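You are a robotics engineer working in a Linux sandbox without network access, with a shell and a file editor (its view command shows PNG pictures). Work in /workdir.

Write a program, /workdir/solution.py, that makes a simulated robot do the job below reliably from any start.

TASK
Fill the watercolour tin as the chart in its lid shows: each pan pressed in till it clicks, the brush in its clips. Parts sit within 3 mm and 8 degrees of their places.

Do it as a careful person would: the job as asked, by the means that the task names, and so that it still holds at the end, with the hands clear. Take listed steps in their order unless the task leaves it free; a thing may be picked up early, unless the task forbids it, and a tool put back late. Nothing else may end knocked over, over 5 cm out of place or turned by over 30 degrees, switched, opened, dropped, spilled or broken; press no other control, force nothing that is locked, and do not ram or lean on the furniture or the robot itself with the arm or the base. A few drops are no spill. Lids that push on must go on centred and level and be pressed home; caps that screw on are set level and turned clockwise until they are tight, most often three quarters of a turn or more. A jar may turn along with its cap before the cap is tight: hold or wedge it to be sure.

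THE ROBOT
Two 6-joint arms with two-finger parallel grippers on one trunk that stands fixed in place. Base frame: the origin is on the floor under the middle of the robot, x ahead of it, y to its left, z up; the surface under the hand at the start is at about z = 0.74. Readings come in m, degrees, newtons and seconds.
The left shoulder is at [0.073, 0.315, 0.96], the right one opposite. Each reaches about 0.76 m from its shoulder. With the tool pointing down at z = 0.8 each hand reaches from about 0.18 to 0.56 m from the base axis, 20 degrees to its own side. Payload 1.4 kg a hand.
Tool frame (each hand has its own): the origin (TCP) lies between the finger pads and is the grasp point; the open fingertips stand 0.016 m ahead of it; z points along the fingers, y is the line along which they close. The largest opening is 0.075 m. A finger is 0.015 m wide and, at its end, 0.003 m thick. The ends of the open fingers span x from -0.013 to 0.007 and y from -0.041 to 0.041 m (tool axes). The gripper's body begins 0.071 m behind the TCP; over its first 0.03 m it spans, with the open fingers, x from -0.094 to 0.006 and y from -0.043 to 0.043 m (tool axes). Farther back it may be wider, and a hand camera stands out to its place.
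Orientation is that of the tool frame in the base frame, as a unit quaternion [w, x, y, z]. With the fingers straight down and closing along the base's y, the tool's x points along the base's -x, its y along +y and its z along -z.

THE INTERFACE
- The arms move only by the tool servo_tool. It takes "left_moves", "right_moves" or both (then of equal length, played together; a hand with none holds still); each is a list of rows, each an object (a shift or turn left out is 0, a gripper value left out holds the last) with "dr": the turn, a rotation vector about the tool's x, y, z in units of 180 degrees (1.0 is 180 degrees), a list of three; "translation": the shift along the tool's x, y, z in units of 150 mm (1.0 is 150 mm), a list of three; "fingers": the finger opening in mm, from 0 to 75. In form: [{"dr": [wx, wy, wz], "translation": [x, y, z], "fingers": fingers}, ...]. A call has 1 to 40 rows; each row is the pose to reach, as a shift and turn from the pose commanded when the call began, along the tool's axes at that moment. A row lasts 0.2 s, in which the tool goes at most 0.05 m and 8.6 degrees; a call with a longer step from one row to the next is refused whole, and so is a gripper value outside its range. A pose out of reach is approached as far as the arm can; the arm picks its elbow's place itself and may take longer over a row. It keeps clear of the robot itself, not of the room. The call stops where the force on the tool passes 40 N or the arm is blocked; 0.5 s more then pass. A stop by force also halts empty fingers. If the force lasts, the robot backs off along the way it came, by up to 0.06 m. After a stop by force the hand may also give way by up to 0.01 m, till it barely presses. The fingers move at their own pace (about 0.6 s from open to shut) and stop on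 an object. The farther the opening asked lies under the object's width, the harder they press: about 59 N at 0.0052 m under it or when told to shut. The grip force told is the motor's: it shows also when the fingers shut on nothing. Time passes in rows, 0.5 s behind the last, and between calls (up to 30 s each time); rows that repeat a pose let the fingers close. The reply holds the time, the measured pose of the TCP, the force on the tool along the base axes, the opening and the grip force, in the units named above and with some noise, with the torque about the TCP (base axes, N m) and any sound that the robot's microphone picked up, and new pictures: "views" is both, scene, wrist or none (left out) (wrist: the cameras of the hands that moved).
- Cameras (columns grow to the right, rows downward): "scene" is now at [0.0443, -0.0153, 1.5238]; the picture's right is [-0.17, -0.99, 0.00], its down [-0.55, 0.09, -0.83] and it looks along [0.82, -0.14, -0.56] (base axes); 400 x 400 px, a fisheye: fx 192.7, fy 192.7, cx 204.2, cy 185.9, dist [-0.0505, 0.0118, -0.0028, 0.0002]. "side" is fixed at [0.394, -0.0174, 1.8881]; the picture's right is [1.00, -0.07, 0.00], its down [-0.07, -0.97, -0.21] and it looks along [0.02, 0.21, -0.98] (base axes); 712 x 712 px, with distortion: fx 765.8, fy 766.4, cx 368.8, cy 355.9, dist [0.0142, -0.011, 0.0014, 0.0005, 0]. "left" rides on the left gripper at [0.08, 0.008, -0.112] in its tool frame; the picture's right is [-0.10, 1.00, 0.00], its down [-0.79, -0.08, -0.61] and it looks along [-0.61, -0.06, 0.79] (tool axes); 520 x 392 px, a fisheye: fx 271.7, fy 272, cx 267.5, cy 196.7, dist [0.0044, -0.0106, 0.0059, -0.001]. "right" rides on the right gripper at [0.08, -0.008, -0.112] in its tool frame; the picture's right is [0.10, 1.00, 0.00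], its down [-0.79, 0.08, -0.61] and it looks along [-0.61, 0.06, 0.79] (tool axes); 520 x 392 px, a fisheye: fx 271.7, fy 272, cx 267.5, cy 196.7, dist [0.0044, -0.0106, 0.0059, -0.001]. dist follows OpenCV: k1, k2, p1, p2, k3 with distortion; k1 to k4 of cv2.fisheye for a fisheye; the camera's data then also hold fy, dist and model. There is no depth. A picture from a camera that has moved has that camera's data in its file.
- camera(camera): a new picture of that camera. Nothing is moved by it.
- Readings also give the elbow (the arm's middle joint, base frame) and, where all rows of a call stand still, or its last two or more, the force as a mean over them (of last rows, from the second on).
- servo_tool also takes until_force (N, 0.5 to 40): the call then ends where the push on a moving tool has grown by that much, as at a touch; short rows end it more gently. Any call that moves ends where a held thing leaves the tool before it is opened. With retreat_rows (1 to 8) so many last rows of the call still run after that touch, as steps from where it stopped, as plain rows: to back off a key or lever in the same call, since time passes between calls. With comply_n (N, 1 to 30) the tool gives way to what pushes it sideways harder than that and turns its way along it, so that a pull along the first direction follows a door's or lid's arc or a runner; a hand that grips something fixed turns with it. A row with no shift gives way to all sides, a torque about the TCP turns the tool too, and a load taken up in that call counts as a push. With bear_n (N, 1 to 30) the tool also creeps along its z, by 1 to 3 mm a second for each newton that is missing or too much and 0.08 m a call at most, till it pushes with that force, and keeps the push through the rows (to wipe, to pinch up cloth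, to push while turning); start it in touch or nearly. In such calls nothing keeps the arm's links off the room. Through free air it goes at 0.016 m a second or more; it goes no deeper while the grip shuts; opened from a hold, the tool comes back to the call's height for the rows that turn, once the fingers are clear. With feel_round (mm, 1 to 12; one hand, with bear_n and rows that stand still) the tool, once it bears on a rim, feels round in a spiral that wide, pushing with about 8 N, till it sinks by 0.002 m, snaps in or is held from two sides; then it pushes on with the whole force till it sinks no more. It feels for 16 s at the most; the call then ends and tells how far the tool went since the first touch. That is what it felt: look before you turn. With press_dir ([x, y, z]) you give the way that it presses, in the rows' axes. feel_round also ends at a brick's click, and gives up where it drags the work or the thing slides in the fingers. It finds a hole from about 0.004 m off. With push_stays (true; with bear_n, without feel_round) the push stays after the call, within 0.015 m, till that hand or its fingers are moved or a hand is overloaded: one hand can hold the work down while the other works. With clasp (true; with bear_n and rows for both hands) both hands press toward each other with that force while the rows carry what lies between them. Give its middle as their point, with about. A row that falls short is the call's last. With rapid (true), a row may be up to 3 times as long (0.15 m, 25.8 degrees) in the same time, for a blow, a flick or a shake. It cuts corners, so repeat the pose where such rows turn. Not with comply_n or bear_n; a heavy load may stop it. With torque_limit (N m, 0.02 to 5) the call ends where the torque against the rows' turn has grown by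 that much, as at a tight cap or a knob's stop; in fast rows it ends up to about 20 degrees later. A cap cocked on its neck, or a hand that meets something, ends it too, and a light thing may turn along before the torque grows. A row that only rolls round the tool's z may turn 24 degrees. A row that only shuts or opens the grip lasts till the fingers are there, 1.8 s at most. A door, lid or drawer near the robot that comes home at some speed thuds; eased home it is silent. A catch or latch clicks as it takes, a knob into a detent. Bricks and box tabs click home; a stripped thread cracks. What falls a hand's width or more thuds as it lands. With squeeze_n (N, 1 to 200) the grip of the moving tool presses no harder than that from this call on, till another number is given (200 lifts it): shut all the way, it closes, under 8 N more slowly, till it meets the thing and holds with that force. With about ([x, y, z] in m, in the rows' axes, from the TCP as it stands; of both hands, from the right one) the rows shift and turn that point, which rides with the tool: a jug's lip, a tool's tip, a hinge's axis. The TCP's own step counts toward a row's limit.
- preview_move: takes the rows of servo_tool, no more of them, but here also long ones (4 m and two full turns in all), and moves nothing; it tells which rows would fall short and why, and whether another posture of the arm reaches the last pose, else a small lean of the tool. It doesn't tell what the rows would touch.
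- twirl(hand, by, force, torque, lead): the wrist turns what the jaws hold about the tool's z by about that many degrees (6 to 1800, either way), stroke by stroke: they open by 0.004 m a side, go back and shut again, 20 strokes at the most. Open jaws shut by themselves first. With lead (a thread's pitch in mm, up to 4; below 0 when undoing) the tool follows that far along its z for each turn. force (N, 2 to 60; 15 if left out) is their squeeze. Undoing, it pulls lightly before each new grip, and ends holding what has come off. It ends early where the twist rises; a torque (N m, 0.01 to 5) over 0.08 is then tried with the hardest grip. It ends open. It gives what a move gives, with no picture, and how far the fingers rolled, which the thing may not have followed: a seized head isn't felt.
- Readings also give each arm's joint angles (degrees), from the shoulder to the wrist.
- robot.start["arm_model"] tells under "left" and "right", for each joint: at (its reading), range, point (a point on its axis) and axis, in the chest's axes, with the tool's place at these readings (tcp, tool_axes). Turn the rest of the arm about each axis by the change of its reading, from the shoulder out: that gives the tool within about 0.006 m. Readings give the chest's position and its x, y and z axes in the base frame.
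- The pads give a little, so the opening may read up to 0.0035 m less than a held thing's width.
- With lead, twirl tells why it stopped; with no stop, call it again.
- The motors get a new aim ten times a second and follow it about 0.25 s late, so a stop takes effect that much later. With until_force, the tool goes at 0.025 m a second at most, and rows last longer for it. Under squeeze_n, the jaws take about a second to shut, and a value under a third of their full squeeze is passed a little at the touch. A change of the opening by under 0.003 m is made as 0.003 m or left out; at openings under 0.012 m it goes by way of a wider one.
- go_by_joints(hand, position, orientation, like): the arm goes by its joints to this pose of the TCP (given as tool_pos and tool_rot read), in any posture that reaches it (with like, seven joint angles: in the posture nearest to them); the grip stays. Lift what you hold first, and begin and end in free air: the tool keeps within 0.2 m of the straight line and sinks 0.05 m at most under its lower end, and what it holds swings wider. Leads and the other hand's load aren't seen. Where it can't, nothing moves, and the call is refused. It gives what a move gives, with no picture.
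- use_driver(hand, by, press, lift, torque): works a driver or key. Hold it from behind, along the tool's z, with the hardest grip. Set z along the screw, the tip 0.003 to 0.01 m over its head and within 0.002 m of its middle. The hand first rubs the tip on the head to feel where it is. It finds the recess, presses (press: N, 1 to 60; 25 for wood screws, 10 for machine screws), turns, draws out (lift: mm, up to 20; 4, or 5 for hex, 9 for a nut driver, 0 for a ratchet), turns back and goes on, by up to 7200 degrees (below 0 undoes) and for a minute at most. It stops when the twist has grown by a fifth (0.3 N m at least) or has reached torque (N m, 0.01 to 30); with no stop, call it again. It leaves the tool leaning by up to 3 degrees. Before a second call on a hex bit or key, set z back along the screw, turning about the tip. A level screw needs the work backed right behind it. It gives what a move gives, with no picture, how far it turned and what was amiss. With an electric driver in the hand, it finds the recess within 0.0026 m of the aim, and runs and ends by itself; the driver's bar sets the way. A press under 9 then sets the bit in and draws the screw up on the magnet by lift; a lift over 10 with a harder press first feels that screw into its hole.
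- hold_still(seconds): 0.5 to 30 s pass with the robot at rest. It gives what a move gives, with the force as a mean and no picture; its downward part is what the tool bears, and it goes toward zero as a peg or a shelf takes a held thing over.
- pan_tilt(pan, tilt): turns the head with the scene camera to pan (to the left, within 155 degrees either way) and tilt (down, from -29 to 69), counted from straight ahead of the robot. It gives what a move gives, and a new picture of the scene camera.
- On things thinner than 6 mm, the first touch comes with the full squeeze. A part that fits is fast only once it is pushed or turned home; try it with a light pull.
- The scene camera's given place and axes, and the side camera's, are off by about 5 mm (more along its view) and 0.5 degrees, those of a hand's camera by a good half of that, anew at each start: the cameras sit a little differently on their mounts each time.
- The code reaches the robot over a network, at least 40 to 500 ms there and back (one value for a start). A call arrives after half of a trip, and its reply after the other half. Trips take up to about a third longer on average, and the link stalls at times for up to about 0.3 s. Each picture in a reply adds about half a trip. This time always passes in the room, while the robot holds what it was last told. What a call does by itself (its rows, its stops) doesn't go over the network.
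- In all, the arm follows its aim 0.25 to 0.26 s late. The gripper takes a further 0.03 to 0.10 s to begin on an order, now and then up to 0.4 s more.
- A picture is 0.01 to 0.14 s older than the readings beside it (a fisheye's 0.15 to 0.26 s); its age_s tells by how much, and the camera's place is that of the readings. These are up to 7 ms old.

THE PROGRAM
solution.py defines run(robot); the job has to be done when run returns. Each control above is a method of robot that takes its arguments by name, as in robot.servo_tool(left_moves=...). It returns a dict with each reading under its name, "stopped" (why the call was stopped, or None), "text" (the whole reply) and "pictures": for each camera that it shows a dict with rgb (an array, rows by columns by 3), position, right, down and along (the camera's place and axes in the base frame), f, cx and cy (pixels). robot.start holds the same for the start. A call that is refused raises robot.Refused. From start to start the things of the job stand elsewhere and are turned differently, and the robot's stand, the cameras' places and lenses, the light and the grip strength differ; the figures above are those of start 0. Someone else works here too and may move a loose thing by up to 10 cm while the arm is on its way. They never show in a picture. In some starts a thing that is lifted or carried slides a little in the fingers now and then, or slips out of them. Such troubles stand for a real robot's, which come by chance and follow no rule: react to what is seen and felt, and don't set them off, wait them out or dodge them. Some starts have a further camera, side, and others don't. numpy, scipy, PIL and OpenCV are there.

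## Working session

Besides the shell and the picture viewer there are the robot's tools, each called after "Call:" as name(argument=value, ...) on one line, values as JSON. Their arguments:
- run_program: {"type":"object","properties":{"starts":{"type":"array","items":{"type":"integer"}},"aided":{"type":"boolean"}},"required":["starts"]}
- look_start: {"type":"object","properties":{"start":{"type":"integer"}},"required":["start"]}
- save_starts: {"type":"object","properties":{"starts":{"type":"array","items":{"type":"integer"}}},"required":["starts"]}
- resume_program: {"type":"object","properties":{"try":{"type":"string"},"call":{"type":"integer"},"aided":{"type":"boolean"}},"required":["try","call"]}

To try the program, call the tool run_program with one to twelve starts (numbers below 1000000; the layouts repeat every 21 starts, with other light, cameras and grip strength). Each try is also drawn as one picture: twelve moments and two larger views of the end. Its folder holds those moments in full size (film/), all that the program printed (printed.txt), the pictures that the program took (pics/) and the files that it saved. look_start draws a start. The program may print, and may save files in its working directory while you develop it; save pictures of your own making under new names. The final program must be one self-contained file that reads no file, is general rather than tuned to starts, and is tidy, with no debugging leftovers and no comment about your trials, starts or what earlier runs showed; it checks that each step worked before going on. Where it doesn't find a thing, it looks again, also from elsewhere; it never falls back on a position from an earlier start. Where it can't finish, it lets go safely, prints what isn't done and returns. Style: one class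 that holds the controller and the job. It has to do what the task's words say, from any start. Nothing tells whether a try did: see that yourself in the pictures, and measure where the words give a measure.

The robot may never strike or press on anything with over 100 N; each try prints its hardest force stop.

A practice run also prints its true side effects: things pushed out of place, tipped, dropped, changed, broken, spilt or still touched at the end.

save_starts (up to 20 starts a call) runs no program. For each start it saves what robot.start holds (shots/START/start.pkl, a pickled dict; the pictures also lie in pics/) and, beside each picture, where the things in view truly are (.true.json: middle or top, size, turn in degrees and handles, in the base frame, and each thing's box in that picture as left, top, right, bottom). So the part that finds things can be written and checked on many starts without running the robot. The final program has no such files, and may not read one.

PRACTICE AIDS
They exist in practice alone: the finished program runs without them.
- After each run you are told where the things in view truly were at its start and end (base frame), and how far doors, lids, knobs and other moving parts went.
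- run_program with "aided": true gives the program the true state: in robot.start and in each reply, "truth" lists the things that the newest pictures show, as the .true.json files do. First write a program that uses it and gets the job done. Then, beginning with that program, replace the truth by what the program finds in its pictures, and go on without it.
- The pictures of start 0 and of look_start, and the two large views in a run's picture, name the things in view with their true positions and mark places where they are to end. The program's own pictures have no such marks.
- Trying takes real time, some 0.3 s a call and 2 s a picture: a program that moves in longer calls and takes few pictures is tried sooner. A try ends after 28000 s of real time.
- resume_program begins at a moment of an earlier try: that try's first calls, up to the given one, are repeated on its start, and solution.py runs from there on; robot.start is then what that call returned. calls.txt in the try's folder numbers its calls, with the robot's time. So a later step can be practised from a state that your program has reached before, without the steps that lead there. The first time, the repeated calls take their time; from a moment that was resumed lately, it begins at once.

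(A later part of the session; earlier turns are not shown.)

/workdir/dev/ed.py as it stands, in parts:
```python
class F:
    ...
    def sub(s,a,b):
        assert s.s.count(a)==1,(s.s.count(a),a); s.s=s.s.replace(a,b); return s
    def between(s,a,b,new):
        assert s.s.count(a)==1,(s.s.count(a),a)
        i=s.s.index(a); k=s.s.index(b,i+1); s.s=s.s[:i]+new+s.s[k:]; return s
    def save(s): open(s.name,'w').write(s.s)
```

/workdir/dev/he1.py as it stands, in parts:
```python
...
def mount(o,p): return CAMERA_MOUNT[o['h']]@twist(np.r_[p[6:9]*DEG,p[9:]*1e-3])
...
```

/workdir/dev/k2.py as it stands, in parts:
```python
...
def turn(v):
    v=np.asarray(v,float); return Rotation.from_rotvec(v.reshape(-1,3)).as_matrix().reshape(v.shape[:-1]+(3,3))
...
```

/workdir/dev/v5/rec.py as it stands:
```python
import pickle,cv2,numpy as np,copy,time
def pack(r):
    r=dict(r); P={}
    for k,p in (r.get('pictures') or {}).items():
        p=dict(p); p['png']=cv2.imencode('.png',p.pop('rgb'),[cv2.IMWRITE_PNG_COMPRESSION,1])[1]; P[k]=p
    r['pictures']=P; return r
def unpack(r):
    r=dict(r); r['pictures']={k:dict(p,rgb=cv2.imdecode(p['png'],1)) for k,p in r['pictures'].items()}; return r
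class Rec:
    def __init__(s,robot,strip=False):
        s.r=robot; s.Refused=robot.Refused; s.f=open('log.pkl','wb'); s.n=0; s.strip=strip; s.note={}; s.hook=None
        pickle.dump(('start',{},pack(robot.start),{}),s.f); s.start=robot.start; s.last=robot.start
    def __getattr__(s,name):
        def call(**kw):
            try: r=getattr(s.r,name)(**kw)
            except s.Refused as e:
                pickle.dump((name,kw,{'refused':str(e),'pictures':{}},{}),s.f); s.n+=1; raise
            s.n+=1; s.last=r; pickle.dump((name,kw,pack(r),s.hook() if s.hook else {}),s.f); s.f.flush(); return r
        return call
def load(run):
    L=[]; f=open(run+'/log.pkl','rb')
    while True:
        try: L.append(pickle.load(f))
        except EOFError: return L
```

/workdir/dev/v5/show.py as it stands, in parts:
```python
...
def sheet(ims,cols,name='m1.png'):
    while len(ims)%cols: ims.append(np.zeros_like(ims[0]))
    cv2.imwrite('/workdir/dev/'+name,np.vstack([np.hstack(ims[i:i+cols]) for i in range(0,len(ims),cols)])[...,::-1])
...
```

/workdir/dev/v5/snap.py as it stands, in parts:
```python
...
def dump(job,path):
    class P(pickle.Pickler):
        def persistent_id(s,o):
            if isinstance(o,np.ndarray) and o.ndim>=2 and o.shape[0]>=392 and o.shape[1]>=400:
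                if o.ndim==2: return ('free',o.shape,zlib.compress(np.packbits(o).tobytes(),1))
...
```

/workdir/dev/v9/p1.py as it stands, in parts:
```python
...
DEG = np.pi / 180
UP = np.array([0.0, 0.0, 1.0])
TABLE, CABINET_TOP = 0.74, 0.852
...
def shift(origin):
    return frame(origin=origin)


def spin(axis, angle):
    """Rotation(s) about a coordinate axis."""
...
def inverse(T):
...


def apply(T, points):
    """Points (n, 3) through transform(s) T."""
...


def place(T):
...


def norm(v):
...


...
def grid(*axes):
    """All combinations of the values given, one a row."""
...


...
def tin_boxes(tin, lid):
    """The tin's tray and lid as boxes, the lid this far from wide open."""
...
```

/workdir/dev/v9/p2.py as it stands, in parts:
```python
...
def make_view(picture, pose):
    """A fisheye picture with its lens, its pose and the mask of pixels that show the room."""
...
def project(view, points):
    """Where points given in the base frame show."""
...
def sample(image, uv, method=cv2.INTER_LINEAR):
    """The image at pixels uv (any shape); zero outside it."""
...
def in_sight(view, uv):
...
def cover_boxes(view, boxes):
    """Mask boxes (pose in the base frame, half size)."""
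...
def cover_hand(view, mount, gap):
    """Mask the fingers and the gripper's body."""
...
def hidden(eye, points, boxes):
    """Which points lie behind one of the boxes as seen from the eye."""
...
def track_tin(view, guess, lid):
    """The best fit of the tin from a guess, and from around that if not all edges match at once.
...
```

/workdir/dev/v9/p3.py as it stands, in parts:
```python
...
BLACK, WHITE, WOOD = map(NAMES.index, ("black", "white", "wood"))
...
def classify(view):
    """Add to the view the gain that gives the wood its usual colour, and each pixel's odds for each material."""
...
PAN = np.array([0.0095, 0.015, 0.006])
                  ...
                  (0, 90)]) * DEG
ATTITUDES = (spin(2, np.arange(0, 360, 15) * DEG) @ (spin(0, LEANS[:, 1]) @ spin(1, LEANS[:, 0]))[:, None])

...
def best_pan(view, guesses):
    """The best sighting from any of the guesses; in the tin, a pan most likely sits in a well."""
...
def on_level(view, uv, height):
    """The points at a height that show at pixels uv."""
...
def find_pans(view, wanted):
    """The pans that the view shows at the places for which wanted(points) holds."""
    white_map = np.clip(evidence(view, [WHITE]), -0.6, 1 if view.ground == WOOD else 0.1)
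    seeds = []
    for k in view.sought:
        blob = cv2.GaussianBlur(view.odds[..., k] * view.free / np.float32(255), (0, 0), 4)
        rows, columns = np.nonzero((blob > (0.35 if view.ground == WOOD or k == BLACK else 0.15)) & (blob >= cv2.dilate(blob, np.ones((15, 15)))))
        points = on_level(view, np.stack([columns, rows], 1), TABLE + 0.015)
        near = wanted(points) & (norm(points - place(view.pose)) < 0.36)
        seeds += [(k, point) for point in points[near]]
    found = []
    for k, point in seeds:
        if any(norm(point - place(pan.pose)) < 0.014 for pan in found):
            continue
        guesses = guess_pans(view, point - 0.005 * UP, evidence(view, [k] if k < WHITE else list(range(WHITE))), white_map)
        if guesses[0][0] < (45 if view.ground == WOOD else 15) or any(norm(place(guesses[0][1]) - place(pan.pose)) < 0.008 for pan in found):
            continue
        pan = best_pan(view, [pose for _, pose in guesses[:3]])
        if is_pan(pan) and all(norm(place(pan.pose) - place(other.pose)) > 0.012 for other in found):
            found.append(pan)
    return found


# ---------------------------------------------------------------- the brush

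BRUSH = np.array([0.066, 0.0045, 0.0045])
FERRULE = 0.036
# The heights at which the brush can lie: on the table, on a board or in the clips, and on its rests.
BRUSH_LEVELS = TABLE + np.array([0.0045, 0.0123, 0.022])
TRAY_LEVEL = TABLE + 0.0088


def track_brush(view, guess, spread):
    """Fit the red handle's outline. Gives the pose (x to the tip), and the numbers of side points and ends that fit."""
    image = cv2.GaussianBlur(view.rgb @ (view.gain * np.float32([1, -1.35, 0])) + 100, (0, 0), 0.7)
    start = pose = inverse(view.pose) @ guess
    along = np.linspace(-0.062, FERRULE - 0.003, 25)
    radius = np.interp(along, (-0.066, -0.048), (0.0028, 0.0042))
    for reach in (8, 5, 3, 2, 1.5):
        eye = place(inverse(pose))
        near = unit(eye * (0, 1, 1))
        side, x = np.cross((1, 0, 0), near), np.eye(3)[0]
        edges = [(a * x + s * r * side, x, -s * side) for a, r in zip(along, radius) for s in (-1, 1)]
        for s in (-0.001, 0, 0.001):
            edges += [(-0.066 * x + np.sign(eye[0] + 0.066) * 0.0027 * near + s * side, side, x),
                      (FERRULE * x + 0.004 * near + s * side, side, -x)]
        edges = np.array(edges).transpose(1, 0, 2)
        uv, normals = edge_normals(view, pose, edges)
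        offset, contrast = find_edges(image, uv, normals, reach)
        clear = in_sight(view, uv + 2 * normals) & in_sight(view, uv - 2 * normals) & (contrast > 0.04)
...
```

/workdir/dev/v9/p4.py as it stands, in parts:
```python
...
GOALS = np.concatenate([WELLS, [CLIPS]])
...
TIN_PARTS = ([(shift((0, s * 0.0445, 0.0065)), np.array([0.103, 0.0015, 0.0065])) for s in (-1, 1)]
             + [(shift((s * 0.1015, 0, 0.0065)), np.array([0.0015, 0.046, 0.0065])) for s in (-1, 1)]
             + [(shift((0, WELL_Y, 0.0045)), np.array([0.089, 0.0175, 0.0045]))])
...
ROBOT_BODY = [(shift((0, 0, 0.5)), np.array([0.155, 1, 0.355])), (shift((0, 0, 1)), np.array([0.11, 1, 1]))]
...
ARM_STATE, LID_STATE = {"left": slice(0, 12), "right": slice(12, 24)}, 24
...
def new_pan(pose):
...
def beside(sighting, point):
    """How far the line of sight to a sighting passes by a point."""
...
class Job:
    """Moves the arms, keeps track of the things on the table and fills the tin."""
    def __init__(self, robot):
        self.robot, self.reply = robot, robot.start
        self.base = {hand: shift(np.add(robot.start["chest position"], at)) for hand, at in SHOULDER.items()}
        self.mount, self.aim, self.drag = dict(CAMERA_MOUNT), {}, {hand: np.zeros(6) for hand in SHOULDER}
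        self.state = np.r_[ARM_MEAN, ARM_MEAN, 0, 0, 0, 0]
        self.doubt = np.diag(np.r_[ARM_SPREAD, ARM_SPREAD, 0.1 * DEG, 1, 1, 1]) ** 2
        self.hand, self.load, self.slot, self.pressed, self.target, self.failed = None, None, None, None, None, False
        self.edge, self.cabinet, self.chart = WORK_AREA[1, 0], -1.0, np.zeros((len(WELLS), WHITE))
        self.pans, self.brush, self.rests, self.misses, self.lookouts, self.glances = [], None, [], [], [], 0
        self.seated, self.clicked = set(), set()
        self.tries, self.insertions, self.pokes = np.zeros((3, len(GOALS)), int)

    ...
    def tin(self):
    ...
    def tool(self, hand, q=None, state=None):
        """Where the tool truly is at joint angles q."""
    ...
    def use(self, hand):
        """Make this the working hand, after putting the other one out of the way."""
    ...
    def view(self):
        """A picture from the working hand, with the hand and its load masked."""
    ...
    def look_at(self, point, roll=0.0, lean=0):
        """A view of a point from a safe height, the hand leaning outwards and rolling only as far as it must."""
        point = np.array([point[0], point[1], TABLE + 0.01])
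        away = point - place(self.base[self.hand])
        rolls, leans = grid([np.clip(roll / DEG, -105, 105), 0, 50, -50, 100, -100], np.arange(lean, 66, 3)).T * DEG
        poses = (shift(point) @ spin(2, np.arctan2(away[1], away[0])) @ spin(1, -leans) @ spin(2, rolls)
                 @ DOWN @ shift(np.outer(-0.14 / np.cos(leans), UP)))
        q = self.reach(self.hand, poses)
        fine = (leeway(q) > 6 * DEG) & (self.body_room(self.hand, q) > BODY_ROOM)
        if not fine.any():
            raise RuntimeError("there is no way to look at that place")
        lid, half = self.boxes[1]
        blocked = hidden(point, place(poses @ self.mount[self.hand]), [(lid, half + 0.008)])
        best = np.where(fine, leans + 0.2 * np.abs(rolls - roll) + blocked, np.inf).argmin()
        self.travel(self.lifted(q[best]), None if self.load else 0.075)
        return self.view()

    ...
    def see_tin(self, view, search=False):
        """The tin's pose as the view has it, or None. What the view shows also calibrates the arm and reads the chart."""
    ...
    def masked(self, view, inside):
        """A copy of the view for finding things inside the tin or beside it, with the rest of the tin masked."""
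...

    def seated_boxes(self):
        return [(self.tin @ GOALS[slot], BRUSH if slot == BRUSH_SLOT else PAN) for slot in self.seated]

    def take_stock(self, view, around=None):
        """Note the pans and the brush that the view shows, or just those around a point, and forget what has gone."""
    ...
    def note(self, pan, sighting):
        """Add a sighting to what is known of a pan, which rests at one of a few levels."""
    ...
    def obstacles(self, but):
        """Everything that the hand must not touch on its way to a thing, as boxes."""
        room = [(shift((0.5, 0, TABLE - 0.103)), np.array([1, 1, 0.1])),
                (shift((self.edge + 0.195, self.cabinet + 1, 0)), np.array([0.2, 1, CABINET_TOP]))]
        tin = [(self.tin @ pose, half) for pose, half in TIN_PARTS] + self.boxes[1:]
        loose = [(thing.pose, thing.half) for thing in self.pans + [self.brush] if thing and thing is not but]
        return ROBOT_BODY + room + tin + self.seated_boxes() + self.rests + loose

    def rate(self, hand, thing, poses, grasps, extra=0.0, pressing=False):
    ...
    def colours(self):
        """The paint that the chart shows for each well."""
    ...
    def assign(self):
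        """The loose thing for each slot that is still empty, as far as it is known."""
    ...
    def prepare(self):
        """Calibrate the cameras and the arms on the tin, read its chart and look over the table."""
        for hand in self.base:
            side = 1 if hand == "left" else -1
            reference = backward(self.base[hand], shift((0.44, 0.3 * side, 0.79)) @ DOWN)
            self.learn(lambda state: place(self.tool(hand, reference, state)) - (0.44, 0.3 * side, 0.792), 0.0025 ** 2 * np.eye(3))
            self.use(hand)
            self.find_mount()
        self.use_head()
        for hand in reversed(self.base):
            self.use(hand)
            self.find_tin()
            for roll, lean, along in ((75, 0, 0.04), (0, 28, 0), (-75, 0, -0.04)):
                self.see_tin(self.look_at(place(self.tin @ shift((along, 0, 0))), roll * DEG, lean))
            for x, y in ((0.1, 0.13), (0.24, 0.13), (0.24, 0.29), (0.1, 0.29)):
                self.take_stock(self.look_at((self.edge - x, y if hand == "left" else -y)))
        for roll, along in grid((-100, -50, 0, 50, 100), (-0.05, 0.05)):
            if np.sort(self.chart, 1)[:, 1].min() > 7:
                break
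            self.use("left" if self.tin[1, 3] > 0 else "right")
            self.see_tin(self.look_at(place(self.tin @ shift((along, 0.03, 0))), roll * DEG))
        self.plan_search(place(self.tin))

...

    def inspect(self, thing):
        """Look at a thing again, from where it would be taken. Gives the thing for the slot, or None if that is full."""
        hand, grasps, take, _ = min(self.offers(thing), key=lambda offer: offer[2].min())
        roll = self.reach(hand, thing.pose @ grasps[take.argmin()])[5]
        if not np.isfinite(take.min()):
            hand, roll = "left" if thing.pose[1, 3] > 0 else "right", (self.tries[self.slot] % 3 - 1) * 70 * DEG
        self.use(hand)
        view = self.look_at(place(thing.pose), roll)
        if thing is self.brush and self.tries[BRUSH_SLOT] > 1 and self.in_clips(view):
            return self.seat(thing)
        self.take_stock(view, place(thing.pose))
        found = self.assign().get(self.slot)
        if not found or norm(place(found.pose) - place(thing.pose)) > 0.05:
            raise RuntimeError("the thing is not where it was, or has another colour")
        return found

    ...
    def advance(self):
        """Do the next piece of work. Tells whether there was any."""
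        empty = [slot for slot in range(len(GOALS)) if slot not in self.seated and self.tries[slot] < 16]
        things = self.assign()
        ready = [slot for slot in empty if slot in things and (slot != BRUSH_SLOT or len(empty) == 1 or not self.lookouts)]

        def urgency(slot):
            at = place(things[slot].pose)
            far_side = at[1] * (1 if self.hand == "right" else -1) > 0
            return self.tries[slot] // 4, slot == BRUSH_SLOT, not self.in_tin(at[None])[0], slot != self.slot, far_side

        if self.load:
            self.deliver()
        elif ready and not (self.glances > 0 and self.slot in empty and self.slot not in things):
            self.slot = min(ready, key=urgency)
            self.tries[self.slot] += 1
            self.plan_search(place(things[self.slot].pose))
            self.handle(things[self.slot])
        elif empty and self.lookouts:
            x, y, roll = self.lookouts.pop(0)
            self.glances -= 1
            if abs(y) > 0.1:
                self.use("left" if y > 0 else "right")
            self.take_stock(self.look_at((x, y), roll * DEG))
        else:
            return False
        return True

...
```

```bash
cd /workdir/dev; for r in ../runs/048_*; do echo $r; grep -E "DROPPED|failed|dropplan|Error" $r/dbg.txt | cut -c1-150; done
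```

```text
../runs/048_start300
 48   dropplan left 38.941084064076016 0.08800678175250193
 58   dropplan left 33.752153752050084 0.06467881682232729
 78 DROPPED viridian pan (array([37.1, -7.9, 15. ]), 0)
 78   dropplan left 24.965871992022702 -0.2765479806745344
 87   dropplan left 29.811039163689635 -0.05718846411690189
107 DROPPED crimson pan (array([-52.4, -29.1,  11. ]), 180)
107   dropplan left 37.86003860345402 0.07004719885166091
117   dropplan left inf -0.7208527193181715
117 A step failed: no drop
../runs/048_start301
 48   dropplan right 39.19843551014184 0.09506454536162207
 57   dropplan right inf -0.9507597971555272
 57 A step failed: no drop
../runs/048_start302
 48   dropplan right 37.16099145795379 -0.12790609908481687
 54   dropplan right 37.47313980216037 0.02328543779990183
 66   dropplan right 35.106404639334656 0.09979026437891536
 86 DROPPED cadmium pan (array([-16.4, -17.5,  17. ]), 95)
 86   dropplan right 38.17552360560418 0.07360752704810491
 95   dropplan right 36.09030362346004 0.07312919387900546
115 DROPPED umber pan (array([  9.1, -15.3,  14. ]), 11)
115   dropplan right 44.612309500205264 0.05968045614540259
119 A step failed: the thing is not where it was
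121   dropplan right 36.862092662229294 -0.005139093857894794
130   dropplan right inf -0.04805241952920972
130 A step failed: no drop
../runs/048_start303
 50   dropplan right 39.5474546490717 0.051952928332550996
 59   dropplan right inf -0.8866500251842279
 59 A step failed: no drop
../runs/048_start304
 52   dropplan left inf -0.5250480648705864
 52 A step failed: no drop
 54   dropplan right 40.87750437586749 0.08024051943933497
 73   dropplan right 32.95465813166791 0.048370051770735
 93 DROPPED gamboge pan (array([-76.1,  23.1,  15. ]), 0)
 93   dropplan right 36.3165871887438 -0.03994286905051442
102   dropplan right 29.413216026427516 -0.09020082310057931
122 DROPPED cadmium pan (array([78.3, 31.9, 14. ]), 17)
122   dropplan right 37.91039212198663 0.06868907164109542
132   dropplan right 31.97193015683075 0.03622889542486546
152 DROPPED umber pan (array([ 59.5, -22.9,  11. ]), 180)
152   dropplan right 39.37018673210263 0.07913361089160964
166   dropplan right 35.695502142686834 0.078138813460145
186 DROPPED mauve pan (array([-36.8,   0.7,  18. ]), 92)
../runs/048_start305
 48   dropplan left 34.084822641999914 0.04554921993128401
 61   dropplan left 35.33595205224247 0.09532360492076808
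 82 DROPPED gamboge pan (array([  2.2, -12.5,  15. ]), 18)
 82   dropplan left 28.03831123485179 -0.27344543403357335
 93   dropplan left 27.334045229289426 -0.1465547198867707
114 DROPPED viridian pan (array([-10.4, -27.9,  14. ]), 90)
114   dropplan left 39.211332804935815 -0.08674047212633873
120   dropplan left 38.940472592376665 -0.051201353331161326
130   dropplan left inf -0.862117384866331
130 A step failed: no drop
```

```bash
cd /workdir/dev; cat > z1.py <<'E'
import rec,sys,pickle,dbg,glob,re
from p4 import *
def mk(L,n):
    class R: start=rec.unpack(L[0][2])
    j=Job(R); name,kw,r,h=L[n]; hand=h['hand']; j.reply=rec.unpack(r); j.aim=h['qc']; j.state=L[min(n+1,len(L)-1)][3].get('state',h['state']); j.mount=h['mount']; j.hand=hand
    v=make_view(j.reply['pictures'][hand],j.tool(hand)@j.mount[hand]); cover_hand(v,j.mount[hand],r[hand+'_finger_gap']); classify(v)
    fit=track_tin(v,j.tin,j.state[LID_STATE]); v.tin=fit.pose if fit.good else j.tin; v.est=j.tin; v.lid=j.state[LID_STATE]; v.hand=hand; v.n=n; v.seated=h['seated']; v.good=fit.good
    T={}
    for e in L[:n+1]: T.update({t['name']:t for t in e[2].get('truth',[])})
    w=T['watercolour tin']; tin=shift([*w['centre'][:2],TABLE])@spin(2,w['yaw']*DEG)
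    v.truth=[(k,apply(inverse(tin),[t['centre']])[0],t['yaw']-w['yaw'],t['tilt']) for k,t in T.items() if k.endswith('pan')]
    v.truth=[t for t in v.truth if (np.abs(t[1][:2])<(.104,.047)).all()]
    return v
def prep_refs(L):
    out=[]
    for hand in ('right','left'):
        ns=[n for n,e in enumerate(L[:70]) if e[2]['pictures'] and e[3].get('hand')==hand and e[3].get('tag')=='prep' and n>13]
        out+=[mk(L,n) for n in ns[-7:-4]]
    return out
if __name__=='__main__':
    D=[]
    for run in sorted(glob.glob('/workdir/runs/048_*'))+sorted(glob.glob('/workdir/runs/049_*')):
        ns=[int(l.split()[0]) for l in open(run+'/dbg.txt') if ' LOOK ' in l]
        if not ns: continue
        L=rec.load(run); D.append((run[-12:],prep_refs(L),[mk(L,n) for n in ns]))
    L=rec.load('/workdir/runs/047_start324'); D.append(('047_start324',prep_refs(L),[mk(L,n) for n in (71,73,75)]))
    pickle.dump(D,open('z1.pkl','wb'))
    for d in D: print(d[0],[v.n for v in d[1]],len(d[2]),d[2][-1].truth)
E
OPENBLAS_NUM_THREADS=1 python z1.py
cat > z2.py <<'E'
import pickle,sys
from p4 import *
from show import sheet
D=pickle.load(open('z1.pkl','rb'))
def top(v,z=0.008):
    P=grid(np.arange(0.05,-0.05,-0.0005),np.arange(-0.108,0.108,0.0005),[z])[:,[1,0,2]].reshape(200,-1,3)
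    uv=project(v,apply(v.tin,P.reshape(-1,3))).reshape(200,-1,2)
    return sample(v.rgb,uv).astype(np.float32)*v.gain,in_sight(v,uv)
ims=[]
for d,i in eval(sys.argv[1]):
    name,refs,vs=D[d]; v=vs[i]
    eye=lambda v:place(inverse(v.tin)@v.pose)
    r=min(refs,key=lambda r:norm(eye(r)-eye(v))); print(name,v.n,r.n,norm(eye(r)-eye(v)).round(3))
    (a,ma),(b,mb)=top(v),top(r)
    x=np.log(cv2.GaussianBlur(a.mean(2),(0,0),1)+10)-np.log(cv2.GaussianBlur(b.mean(2),(0,0),1)+10); x-=np.median(x[ma&mb])
    ims+=[np.clip(b,0,255).astype(np.uint8),np.clip(a,0,255).astype(np.uint8),np.repeat(np.clip(128+400*x*(ma&mb),0,255).astype(np.uint8)[...,None],3,2)]
sheet(ims,3)
E
python z2.py "[(0,6),(0,8),(0,10),(1,0),(2,18),(2,22),(3,7),(4,1)]"
```

```text
048_start300 [18, 20, 22, 36, 38, 40] 12 [('crimson pan', array([-0.1, -0. ,  0. ]), -101.0, 180), ('viridian pan', array([ 0., -0.,  0.]), 25.0, 0)]
048_start302 [18, 20, 22, 36, 38, 40] 12 [('cadmium pan', array([-0., -0.,  0.]), -90.0, 94), ('umber pan', array([ 0., -0.,  0.]), -142.0, 11)]
048_start304 [22, 24, 26, 40, 42, 44] 24 [('gamboge pan', array([-0.1,  0. ,  0. ]), 39.0, 0), ('cadmium pan', array([0.1, 0. , 0. ]), 100.0, 17), ('mauve pan', array([-0., -0.,  0.]), 27.0, 92), ('umber pan', array([ 0.1, -0. ,  0. ]), 91.0, 180)]
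048_start305 [18, 20, 22, 36, 38, 40] 12 [('gamboge pan', array([ 0., -0.,  0.]), 103.0, 0), ('viridian pan', array([-0., -0.,  0.]), 137.0, 90)]
047_start324 [18, 20, 22, 36, 38, 40] 3 [('gamboge pan', array([-0.,  0.,  0.]), -199.0, 180)]
048_start300 95 36 0.002
048_start300 99 40 0.002
048_start300 105 20 0.008
048_start302 74 18 0.003
048_start304 174 22 0.002
048_start304 184 42 0.005
048_start305 104 38 0.001
047_start324 73 18 0.096
```

View /workdir/dev/m1.png

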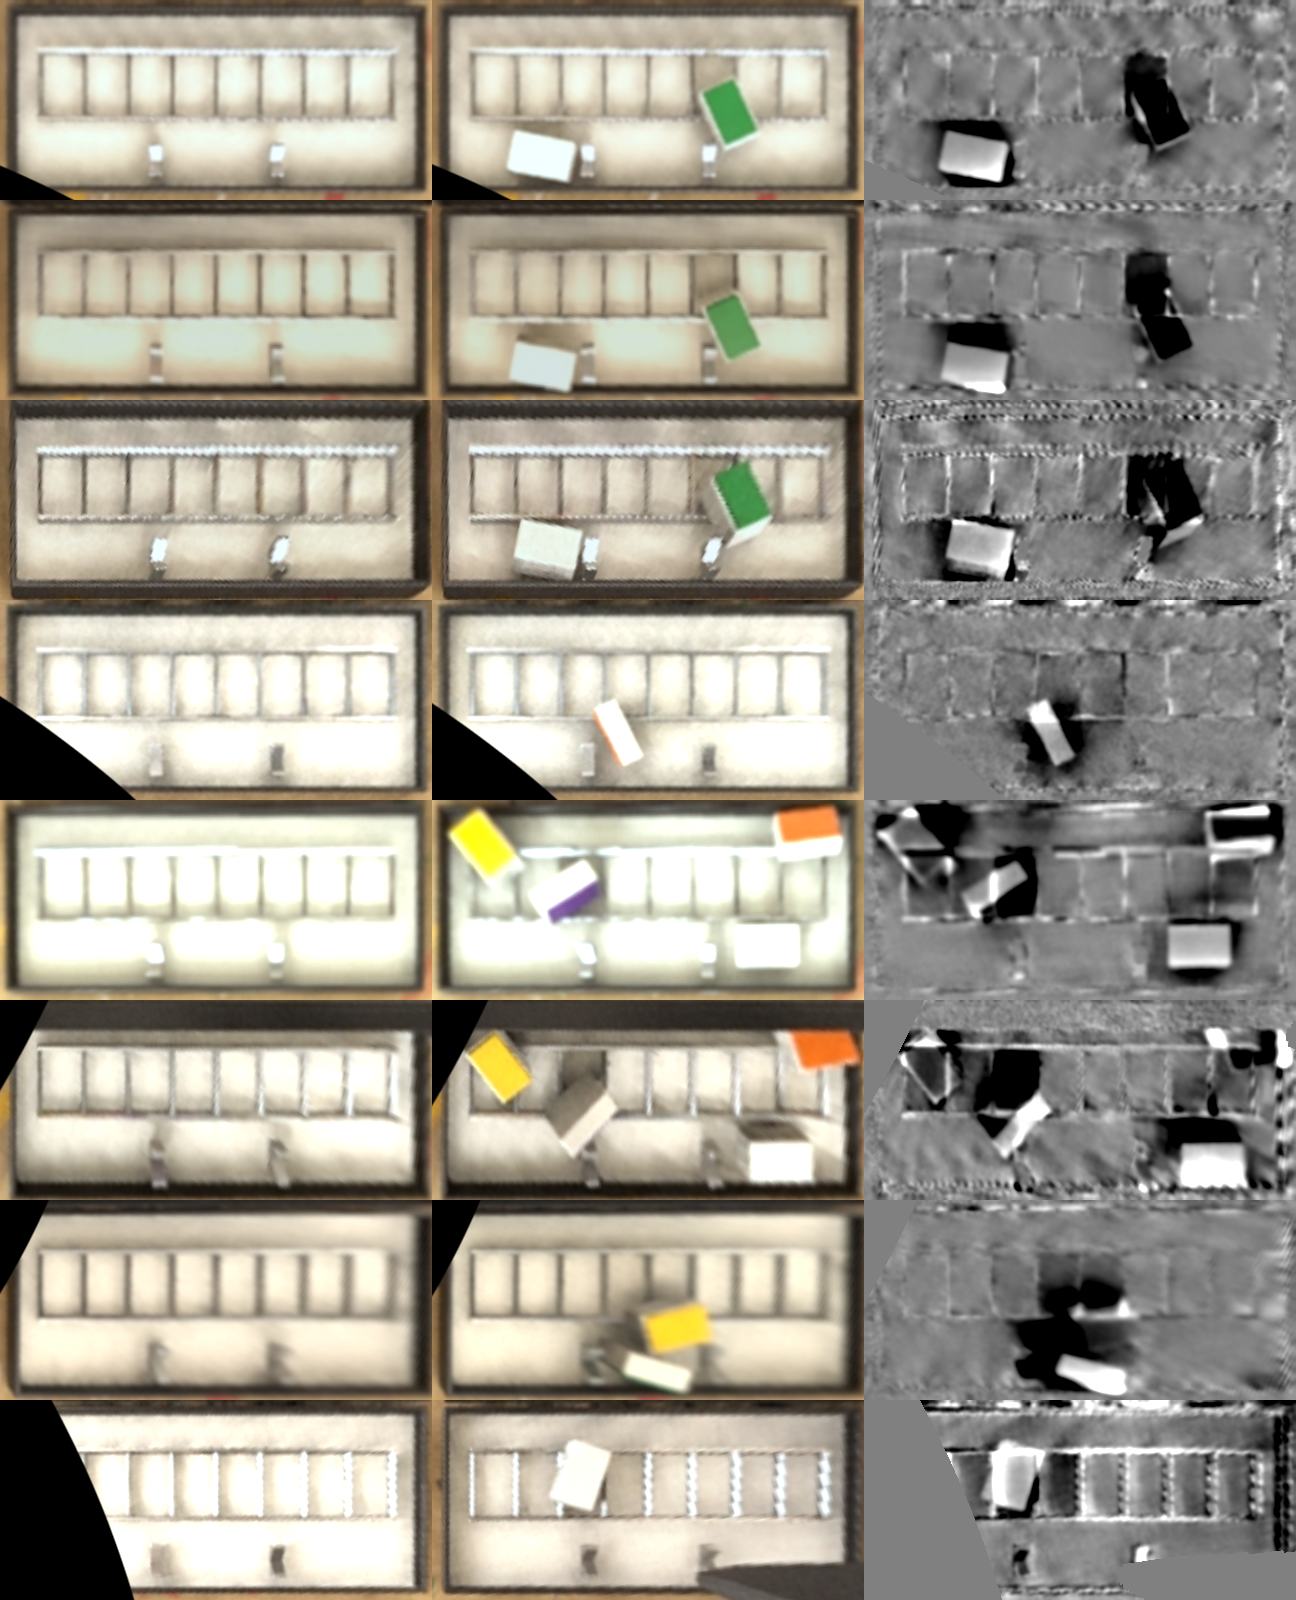

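```bash
cd /workdir/dev; cat > e1.py <<'E'
from ed import F
f=F('p3.py')
f.sub('''            found.append(pan)
    return found

''','''            found.append(pan)
    return found


def tray_light(view, tin):
    """The tray on a millimetre grid as a view shows it: the eye's place, the pixels, their log brightness and mask."""
    uv = project(view, apply(tin, grid(np.arange(-99, 100), np.arange(-42, 43), [8]) / 1000)).reshape(199, 85, 2)
    level = cv2.GaussianBlur(np.log(sample(view.rgb, uv).mean(2) + 10), (0, 0), 0.7)
    return SimpleNamespace(eye=place(inverse(tin) @ view.pose), uv=uv, level=level, shown=in_sight(view, uv))


def find_bare_pans(view, empties):
    """Pans in the tray that hide their paint: their tops are brighter than the empty tray was from the same side."""
    now, found = tray_light(view, view.tin), []
    for empty in sorted(empties, key=lambda empty: norm(empty.eye - now.eye))[:1]:
        change, shown = now.level - empty.level, now.shown & empty.shown
        if norm(empty.eye - now.eye) > 0.05 or shown.mean() < 0.2:
            break
        bright = shown & (change > np.median(change[shown]) + 0.06)
        count, labels = cv2.connectedComponents(cv2.morphologyEx(bright.astype(np.uint8), cv2.MORPH_OPEN, np.ones((5, 5))))
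        for top in (on_level(view, now.uv[labels == k], TABLE + 0.02) for k in range(1, count)):
            if len(top) > 100:
                x, y = np.linalg.eigh(np.cov(top[:, :2].T))[1][:, 0]
                pose = shift(top.mean(0)) @ spin(2, np.arctan2(y, x))
                pan = best_pan(view, [pose @ shift(-(np.abs(turn[2, :3]) @ PAN) * UP) @ turn for turn in BARE_TURNS])
                pan.top=len(top); pan.seed=top.mean(0)
                found += [pan]
    return found

''')
f.sub('''ATTITUDES = (spin(2''','''BARE_TURNS = [*spin(1, np.array([180, 90, -90]) * DEG), *spin(2, np.pi / 2) @ spin(0, np.array([90, -90]) * DEG)]
ATTITUDES = (spin(2''')
f.save()
E
python e1.py
cat > z3.py <<'E'
import pickle,sys,time
from p4 import *
np.set_printoptions(suppress=True,linewidth=220,precision=1)
D=pickle.load(open('z1.pkl','rb'))
def prep(v):
    v=copy(v); v.free=v.free.copy(); v.ground,v.sought,v.wells=WHITE,[],[]
    cover_boxes(v,[tin_boxes(v.tin,v.lid)[1]]+[(v.tin@GOALS[s],BRUSH if s==8 else PAN) for s in v.seated]); return v
if __name__=='__main__':
  for name,refs,vs in D:
    E=[tray_light(prep(r),r.tin) for r in refs]
    for v in vs:
        v=prep(v); cover_boxes(v,[(v.tin@p,h) for p,h in TIN_PARTS[:4]]); t0=time.time(); F=find_bare_pans(v,E); bare=[t for t in v.truth if t[3]>60]
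        print(name,v.n,'bare',len(bare),'%.1fs'%(time.time()-t0))
        for p in F:
            loc=inverse(v.tin)@p.pose; t=min(v.truth,key=lambda t:norm(t[1]-place(loc))); yaw=np.degrees(np.arctan2(loc[1,1],loc[0,1]))
            print('     top',p.top,t[0][:6],'tilt %d/%d'%(np.degrees(np.arccos(np.clip(loc[2,2],-1,1))),t[3]),(place(loc)-t[1])*1e3,'yaw %d'%((yaw-t[2]+45)%90-45),'misfit %.2f str %.2f boxy %.2f shown %.2f paint %d'%(p.misfit,p.straight,p.boxy,p.shown,p.paint))
E
OPENBLAS_NUM_THREADS=1 python z3.py
```

```text
048_start300 66 bare 0 0.0s
048_start300 68 bare 0 0.0s
048_start300 70 bare 0 0.0s
048_start300 74 bare 0 0.0s
048_start300 76 bare 0 0.0s
048_start300 78 bare 0 0.0s
048_start300 95 bare 1 0.3s
     top 426 crimso tilt 179/180 [ 1.5 -1.7 10. ] yaw -1 misfit 0.04 str 0.88 boxy 0.88 shown 0.89 paint 1
048_start300 97 bare 1 0.5s
     top 388 crimso tilt 179/180 [-2.7  1.4  2.6] yaw 0 misfit 0.06 str 0.68 boxy 0.68 shown 0.83 paint 14
048_start300 99 bare 1 0.3s
     top 230 crimso tilt 90/180 [-0.5  3.8 -3.3] yaw 0 misfit 0.08 str 0.67 boxy 0.56 shown 1.06 paint 23
048_start300 103 bare 1 0.3s
     top 528 crimso tilt 179/180 [ 1.7 -1.5  6.6] yaw 0 misfit 0.06 str 0.91 boxy 0.91 shown 0.94 paint 4
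048_start300 105 bare 1 0.2s
     top 558 crimso tilt 89/180 [ 0.1  4.7 -4.3] yaw 1 misfit 0.24 str 0.69 boxy 0.48 shown 0.80 paint 23
048_start300 107 bare 1 0.6s
     top 567 crimso tilt 179/180 [-2.5 -0.1  4.8] yaw -1 misfit 0.06 str 0.88 boxy 0.88 shown 1.06 paint 4
     top 185 crimso tilt 89/180 [  5.8  61.8 -16.3] yaw 9 misfit 0.59 str 0.36 boxy 0.36 shown 1.04 paint 22
048_start302 74 bare 1 0.3s
     top 215 cadmiu tilt 89/95 [-0.5 -1.1 -1.3] yaw 26 misfit 0.04 str 0.92 boxy 0.92 shown 1.08 paint 81
048_start302 76 bare 1 0.3s
     top 132 cadmiu tilt 89/95 [ 0.2 -3.3  0. ] yaw 21 misfit 0.21 str 0.65 boxy 0.51 shown 0.71 paint 105
048_start302 78 bare 1 0.4s
     top 211 cadmiu tilt 90/95 [-0.7 -4.6 -7.6] yaw 28 misfit 0.07 str 0.66 boxy 0.66 shown 0.98 paint 30
048_start302 82 bare 1 0.3s
     top 221 cadmiu tilt 90/95 [-0.1 -2.9 -1.9] yaw 29 misfit 0.06 str 0.69 boxy 0.69 shown 0.96 paint 31
048_start302 84 bare 1 0.3s
     top 137 cadmiu tilt 90/95 [-4.9 -8.1 -7.5] yaw 38 misfit 0.38 str 0.45 boxy 0.43 shown 0.80 paint 5
048_start302 86 bare 1 0.0s
048_start302 103 bare 1 0.3s
     top 266 cadmiu tilt 89/94 [-0.3 -1.1  1.4] yaw 25 misfit 0.03 str 0.89 boxy 0.89 shown 1.08 paint 76
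048_start302 105 bare 1 0.3s
     top 112 cadmiu tilt 89/94 [-1.9  0.2  4.3] yaw 22 misfit 0.22 str 0.61 boxy 0.52 shown 0.71 paint 110
048_start302 107 bare 1 0.3s
     top 229 cadmiu tilt 90/94 [-0.1 -1.9 -0. ] yaw 27 misfit 0.05 str 0.69 boxy 0.69 shown 0.95 paint 31
048_start302 111 bare 1 0.5s
     top 242 cadmiu tilt 30/94 [  2.5 -12.8 -37.3] yaw 27 misfit 0.10 str 0.66 boxy 0.52 shown 1.04 paint 316
048_start302 113 bare 1 0.2s
     top 125 cadmiu tilt 90/94 [ -7.8  -6.4 -20.1] yaw 24 misfit 0.34 str 0.27 boxy 0.22 shown 1.02 paint 12
048_start302 115 bare 1 0.0s
048_start304 81 bare 0 0.0s
048_start304 83 bare 0 0.3s
     top 311 gambog tilt 0/0 [ 13.5  14.  -28.6] yaw -13 misfit 0.43 str 0.32 boxy 0.32 shown 0.97 paint 389
048_start304 85 bare 0 0.0s
048_start304 89 bare 0 0.0s
048_start304 91 bare 0 0.0s
048_start304 93 bare 0 0.0s
048_start304 110 bare 0 0.5s
     top 125 cadmiu tilt 89/17 [-53.  -37.4 -12.6] yaw -21 misfit 0.46 str 0.18 boxy 0.18 shown 1.07 paint 32
     top 254 cadmiu tilt 89/17 [  4.4   4.6 -37.4] yaw -2 misfit 0.17 str 0.54 boxy 0.50 shown 1.07 paint 23
048_start304 112 bare 0 0.3s
     top 320 gambog tilt 0/0 [ 10.   11.5 -22.6] yaw -13 misfit 0.48 str 0.30 boxy 0.30 shown 0.97 paint 410
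048_start304 114 bare 0 0.3s
     top 125 gambog tilt 55/0 [ -5.7  -1.6 -15.2] yaw -6 misfit 0.10 str 0.67 boxy 0.51 shown 1.04 paint 347
048_start304 118 bare 0 0.3s
     top 135 cadmiu tilt 0/17 [-53.6  -1.6 -38.1] yaw -16 misfit 0.45 str 0.24 boxy 0.24 shown 1.07 paint 405
048_start304 120 bare 0 0.0s
048_start304 122 bare 0 0.0s
048_start304 140 bare 1 0.8s
     top 101 umber  tilt 89/180 [-60.1  20.  -17. ] yaw -1 misfit 0.34 str 0.36 boxy 0.34 shown 1.07 paint 30
     top 562 umber  tilt 179/180 [-0.3 -0.1 -0.4] yaw 0 misfit 0.02 str 0.92 boxy 0.92 shown 1.08 paint 3
     top 224 cadmiu tilt 89/17 [  8.9  10.1 -48.7] yaw -1 misfit 0.12 str 0.50 boxy 0.46 shown 1.05 paint 21
048_start304 142 bare 1 0.5s
     top 319 gambog tilt 0/0 [ 11.2  12.7 -24.8] yaw -15 misfit 0.49 str 0.33 boxy 0.33 shown 0.97 paint 402
     top 500 umber  tilt 90/180 [ 0.9 -0.5 12.4] yaw 43 misfit 0.06 str 0.69 boxy 0.69 shown 0.60 paint 0
048_start304 144 bare 1 0.2s
     top 152 umber  tilt 145/180 [ 0.5 -0.5 -8.6] yaw 13 misfit 0.04 str 0.66 boxy 0.66 shown 0.71 paint 12
048_start304 148 bare 1 0.5s
     top 198 cadmiu tilt 89/17 [-68.9  -2.5  -9.5] yaw -11 misfit 0.44 str 0.35 boxy 0.35 shown 1.07 paint 43
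     top 546 umber  tilt 179/180 [-5.5  2.1 11.3] yaw 0 misfit 0.08 str 0.92 boxy 0.92 shown 1.08 paint 8
048_start304 150 bare 1 0.3s
     top 270 umber  tilt 89/180 [-1.   4.4 -2.3] yaw 0 misfit 0.09 str 0.62 boxy 0.61 shown 1.02 paint 8
048_start304 152 bare 1 0.3s
     top 486 umber  tilt 179/180 [-0.7  0.6  2.2] yaw 0 misfit 0.03 str 0.92 boxy 0.92 shown 1.04 paint 5
048_start304 174 bare 2 0.9s
     top 278 mauve  tilt 90/92 [ 3.6 -2.3  6.9] yaw 5 misfit 0.14 str 0.92 boxy 0.69 shown 1.06 paint 250
     top 568 umber  tilt 179/180 [-0.5 -0.5  1. ] yaw 0 misfit 0.01 str 0.92 boxy 0.92 shown 1.08 paint 3
     top 277 cadmiu tilt 118/17 [  1.6 -13.5  -2.9] yaw -3 misfit 0.13 str 0.57 boxy 0.48 shown 1.03 paint 15
048_start304 176 bare 2 1.3s
     top 356 gambog tilt 0/0 [ 10.2  12.  -23.3] yaw -14 misfit 0.50 str 0.26 boxy 0.26 shown 0.97 paint 405
     top 384 mauve  tilt 95/92 [  2.4  -2.  -18.7] yaw 10 misfit 0.10 str 0.69 boxy 0.69 shown 1.06 paint 25
     top 114 cadmiu tilt 89/17 [-44.8  -5.9 -17.6] yaw 16 misfit 0.54 str 0.38 boxy 0.31 shown 1.05 paint 27
     top 549 umber  tilt 90/180 [-3.  -1.1 15.8] yaw -36 misfit 0.04 str 0.69 boxy 0.69 shown 0.60 paint 0
     top 158 cadmiu tilt 89/17 [ -8.9  -4.9 -14.5] yaw 35 misfit 0.48 str 0.41 boxy 0.27 shown 0.99 paint 17
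048_start304 178 bare 2 0.8s
     top 140 gambog tilt 50/0 [0.4 6.2 3.4] yaw 0 misfit 0.10 str 0.65 boxy 0.50 shown 0.99 paint 368
     top 386 mauve  tilt 90/92 [  5.3  -4.6 -20.8] yaw 13 misfit 0.08 str 0.68 boxy 0.57 shown 1.07 paint 27
     top 154 umber  tilt 89/180 [-7.4 -6.7 -7.8] yaw -3 misfit 0.12 str 0.39 boxy 0.30 shown 0.74 paint 7
048_start304 182 bare 2 0.9s
     top 255 mauve  tilt 90/92 [ -0.   -4.7 -40.3] yaw 7 misfit 0.13 str 0.60 boxy 0.60 shown 1.07 paint 32
     top 282 umber  tilt 90/180 [-41.4  17.  -18.8] yaw 0 misfit 0.31 str 0.44 boxy 0.44 shown 1.07 paint 36
     top 585 umber  tilt 179/180 [-2.4  0.4  4.6] yaw 0 misfit 0.03 str 0.92 boxy 0.92 shown 1.08 paint 8
048_start304 184 bare 2 0.8s
     top 370 mauve  tilt 89/92 [ 2.5 -2.1 -5.1] yaw 17 misfit 0.10 str 0.62 boxy 0.52 shown 1.07 paint 22
     top 154 umber  tilt 88/180 [-43.5   3.  -18.3] yaw -1 misfit 0.31 str 0.43 boxy 0.37 shown 1.07 paint 18
     top 275 umber  tilt 88/180 [ 2.1  1.9 -6. ] yaw 0 misfit 0.09 str 0.66 boxy 0.66 shown 1.02 paint 7
048_start304 186 bare 2 0.5s
     top 163 mauve  tilt 90/92 [ -4.4  -3.3 -10.5] yaw 11 misfit 0.08 str 0.55 boxy 0.55 shown 1.09 paint 52
     top 521 umber  tilt 179/180 [-0.9  0.9  3.2] yaw 0 misfit 0.04 str 0.92 boxy 0.92 shown 1.05 paint 5
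048_start305 70 bare 0 0.2s
     top 179 gambog tilt 0/18 [ 1.4  0.7 -6.4] yaw -2 misfit 0.05 str 0.90 boxy 0.90 shown 1.07 paint 582
048_start305 72 bare 0 0.0s
048_start305 74 bare 0 0.0s
048_start305 78 bare 0 0.0s
048_start305 80 bare 0 0.2s
     top 175 gambog tilt 0/18 [ 14.   17.2 -21. ] yaw 0 misfit 0.25 str 0.77 boxy 0.77 shown 1.05 paint 302
048_start305 82 bare 0 0.0s
048_start305 102 bare 1 0.3s
     top 236 viridi tilt 90/90 [-0.3 -0.6  2.7] yaw 26 misfit 0.04 str 0.92 boxy 0.92 shown 0.97 paint 81
048_start305 104 bare 1 0.0s
048_start305 106 bare 1 0.3s
     top 101 viridi tilt 90/90 [ 0.1 -4.5 -9.6] yaw 26 misfit 0.18 str 0.72 boxy 0.64 shown 0.85 paint 4
048_start305 110 bare 1 0.3s
     top 267 viridi tilt 89/90 [-0.3  0.4 -1. ] yaw 26 misfit 0.11 str 0.83 boxy 0.83 shown 0.99 paint 120
048_start305 112 bare 1 0.3s
     top 363 viridi tilt 89/90 [-0.2 -1.1  2. ] yaw 25 misfit 0.06 str 0.92 boxy 0.84 shown 0.88 paint 252
048_start305 114 bare 1 0.4s
     top 271 viridi tilt 90/90 [-0.2 -0.4  1. ] yaw 25 misfit 0.04 str 0.90 boxy 0.90 shown 1.07 paint 78
047_start324 71 bare 1 0.0s
047_start324 73 bare 1 0.0s
047_start324 75 bare 1 0.6s
     top 2728 gambog tilt 90/180 [-38.3  -5.1 -24.4] yaw 19 misfit 0.22 str 0.65 boxy 0.55 shown 1.07 paint 28
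     top 603 gambog tilt 179/180 [-1.3 -0.  -1.5] yaw 0 misfit 0.09 str 0.92 boxy 0.92 shown 1.09 paint 4
```

```bash
cd /workdir/dev; cat > e2.py <<'E'
from ed import F
f=F('p3.py')
f.between('def tray_light(view, tin):','# ---------------------------------------------------------------- the brush','''def tray_light(view):
    """The tray on a millimetre grid as a view shows it: the eye's place, the pixels, their log brightness and mask."""
    uv = project(view, apply(view.tin, grid(np.arange(-99, 100), np.arange(-42, 43), [8]) / 1000)).reshape(199, 85, 2)
    level = cv2.GaussianBlur(np.log(sample(view.rgb, uv).mean(2) + 10), (0, 0), 0.7)
    return SimpleNamespace(eye=place(inverse(view.tin) @ view.pose), uv=uv, level=level, shown=in_sight(view, uv))


def find_bare_pans(view, empties):
    """Pans in the tray that hide their paint: their tops are brighter than the empty tray was from the same side."""
    now, found = tray_light(view), []
    empty = min(empties, key=lambda empty: norm(empty.eye - now.eye))
    change, shown = now.level - empty.level, now.shown & empty.shown
    bright = shown & (change > (np.median(change[shown]) + 0.06 if shown.any() else 0))
    count, labels = cv2.connectedComponents(cv2.morphologyEx(bright.astype(np.uint8), cv2.MORPH_OPEN, np.ones((5, 5))))
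    for top in (on_level(view, now.uv[labels == k], TABLE + 0.02) for k in range(1, count)):
        if 100 < len(top) < 1000:
            x, y = np.linalg.eigh(np.cov(top[:, :2].T))[1][:, 0]
            pose = shift(top.mean(0)) @ spin(2, np.arctan2(y, x))
            found.append(best_pan(view, [pose @ shift(-(np.abs(turn[2, :3]) @ PAN) * UP) @ turn for turn in BARE_TURNS]))
    return [s for s in found if s.straight > 0.6 and s.misfit < 0.15 and s.pose[2, 2] < 0.5]


''')
f.save()
f=F('p4.py')
f.sub('''        self.seated, self.clicked = set(), set()
''','''        self.seated, self.clicked, self.empties = set(), set(), []
''')
f.sub('''        rolls, leans = grid([np.clip(roll / DEG, -105, 105), 0, 50, -50, 100, -100], np.arange(lean, 66, 3)).T * DEG
        poses = (shift(point) @ spin(2''','''        rolls = np.array([np.clip(roll / DEG, -105, 105), 0, 50, -50, 100, -100]) * DEG
        rolls, leans, ahead = grid(rolls, np.arange(lean, 66, 3) * DEG, (0, 0.03, 0.06)).T
        poses = (shift(point + np.outer(ahead, (1, 0, 0))) @ spin(2''')
f.sub('''np.where(fine, leans + 0.2 * np.abs(rolls - roll) + blocked, np.inf)''','''np.where(fine, leans + 0.2 * np.abs(rolls - roll) + blocked + 100 * ahead, np.inf)''')
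f.sub('''        """A view of a point from a safe height, the hand leaning outwards and rolling only as far as it must."""''',
'''        """A view of a point from a safe height; the hand leans, rolls and stands off only as far as it must."""''')
f.sub('''    def seated_boxes(self):''','''    def tray_views(self):
        """Views of the tray from three sides, with the loose and the seated things masked."""
        for roll, lean, along in ((75, 0, 0.04), (0, 28, 0), (-75, 0, -0.04)):
            view = self.look_at(place(self.tin @ shift((along, 0, 0))), roll * DEG, lean)
            tin = self.see_tin(view)
            if tin is not None:
                view = self.masked(view, True)
                view.tin, view.wells = tin, []
                cover_boxes(view, [(tin @ pose, half) for pose, half in TIN_PARTS[:4]] + self.loose_boxes())
                yield view

    def loose_boxes(self, but=None):
        return [(thing.pose, thing.half) for thing in self.pans + [self.brush] if thing and thing is not but]

    def seated_boxes(self):''')
f.sub('''        loose = [(thing.pose, thing.half) for thing in self.pans + [self.brush] if thing and thing is not but]
        return ROBOT_BODY + room + tin + self.seated_boxes() + self.rests + loose
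''','''        return ROBOT_BODY + room + tin + self.seated_boxes() + self.rests + self.loose_boxes(but)
''')
f.sub('''            for roll, lean, along in ((75, 0, 0.04), (0, 28, 0), (-75, 0, -0.04)):
                self.see_tin(self.look_at(place(self.tin @ shift((along, 0, 0))), roll * DEG, lean))
''','''            self.empties += map(tray_light, self.tray_views())
''')
f.sub('''    def inspect(self, thing):''','''    def search_tray(self):
        """Look whether a pan that has been lost lies in the tray with its paint hidden."""
        things, sightings = self.assign(), []
        lost = [paint for slot, paint in enumerate(self.colours()) if self.tries[slot] and slot not in {*things, *self.seated}]
        for hand in sorted(self.base, key=lambda hand: hand != self.hand) if lost and self.empties else []:
            self.use(hand)
            sightings += [sighting for view in self.tray_views() for sighting in find_bare_pans(view, self.empties)]
        sightings.sort(key=lambda sighting: sighting.boxy - sighting.misfit)
        if sightings:
            pan = new_pan(sightings[-1].pose)
            pan.past = 8.0 * (np.arange(WHITE) != lost[0])
            pan.sightings = [s for s in sightings[:-1] if beside(s, place(pan.pose)) < 0.012]
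            self.note(pan, sightings[-1])
            self.pans.append(pan)

    def inspect(self, thing):''')
f.sub('''            self.take_stock(self.look_at((x, y), roll * DEG))
''','''            self.take_stock(self.look_at((x, y), roll * DEG))
            if self.glances == 0:
                self.search_tray()
''')
f.save()
E
python e2.py; grep -n "def grid" -A4 p1.py; grep -n "the brush$" -B6 -A3 p3.py | head -30; cat ed.py
```

```text
73:def grid(*axes):
74-    """All combinations of the values given, one a row."""
75-    return np.stack(np.meshgrid(*axes, indexing="ij"), -1).reshape(-1, len(axes)).astype(float)
76-
77-
422-            x, y = np.linalg.eigh(np.cov(top[:, :2].T))[1][:, 0]
423-            pose = shift(top.mean(0)) @ spin(2, np.arctan2(y, x))
424-            found.append(best_pan(view, [pose @ shift(-(np.abs(turn[2, :3]) @ PAN) * UP) @ turn for turn in BARE_TURNS]))
425-    return [s for s in found if s.straight > 0.6 and s.misfit < 0.15 and s.pose[2, 2] < 0.5]
426-
427-
428:# ---------------------------------------------------------------- the brush
429-
430-BRUSH = np.array([0.066, 0.0045, 0.0045])
431-FERRULE = 0.036
class F:
    def __init__(s,name): s.name='/workdir/dev/'+name; s.s=open(s.name).read()
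    def sub(s,a,b):
        assert s.s.count(a)==1,(s.s.count(a),a); s.s=s.s.replace(a,b); return s
    def between(s,a,b,new):
        assert s.s.count(a)==1,(s.s.count(a),a)
        i=s.s.index(a); k=s.s.index(b,i+1); s.s=s.s[:i]+new+s.s[k:]; return s
    def save(s): open(s.name,'w').write(s.s)
```

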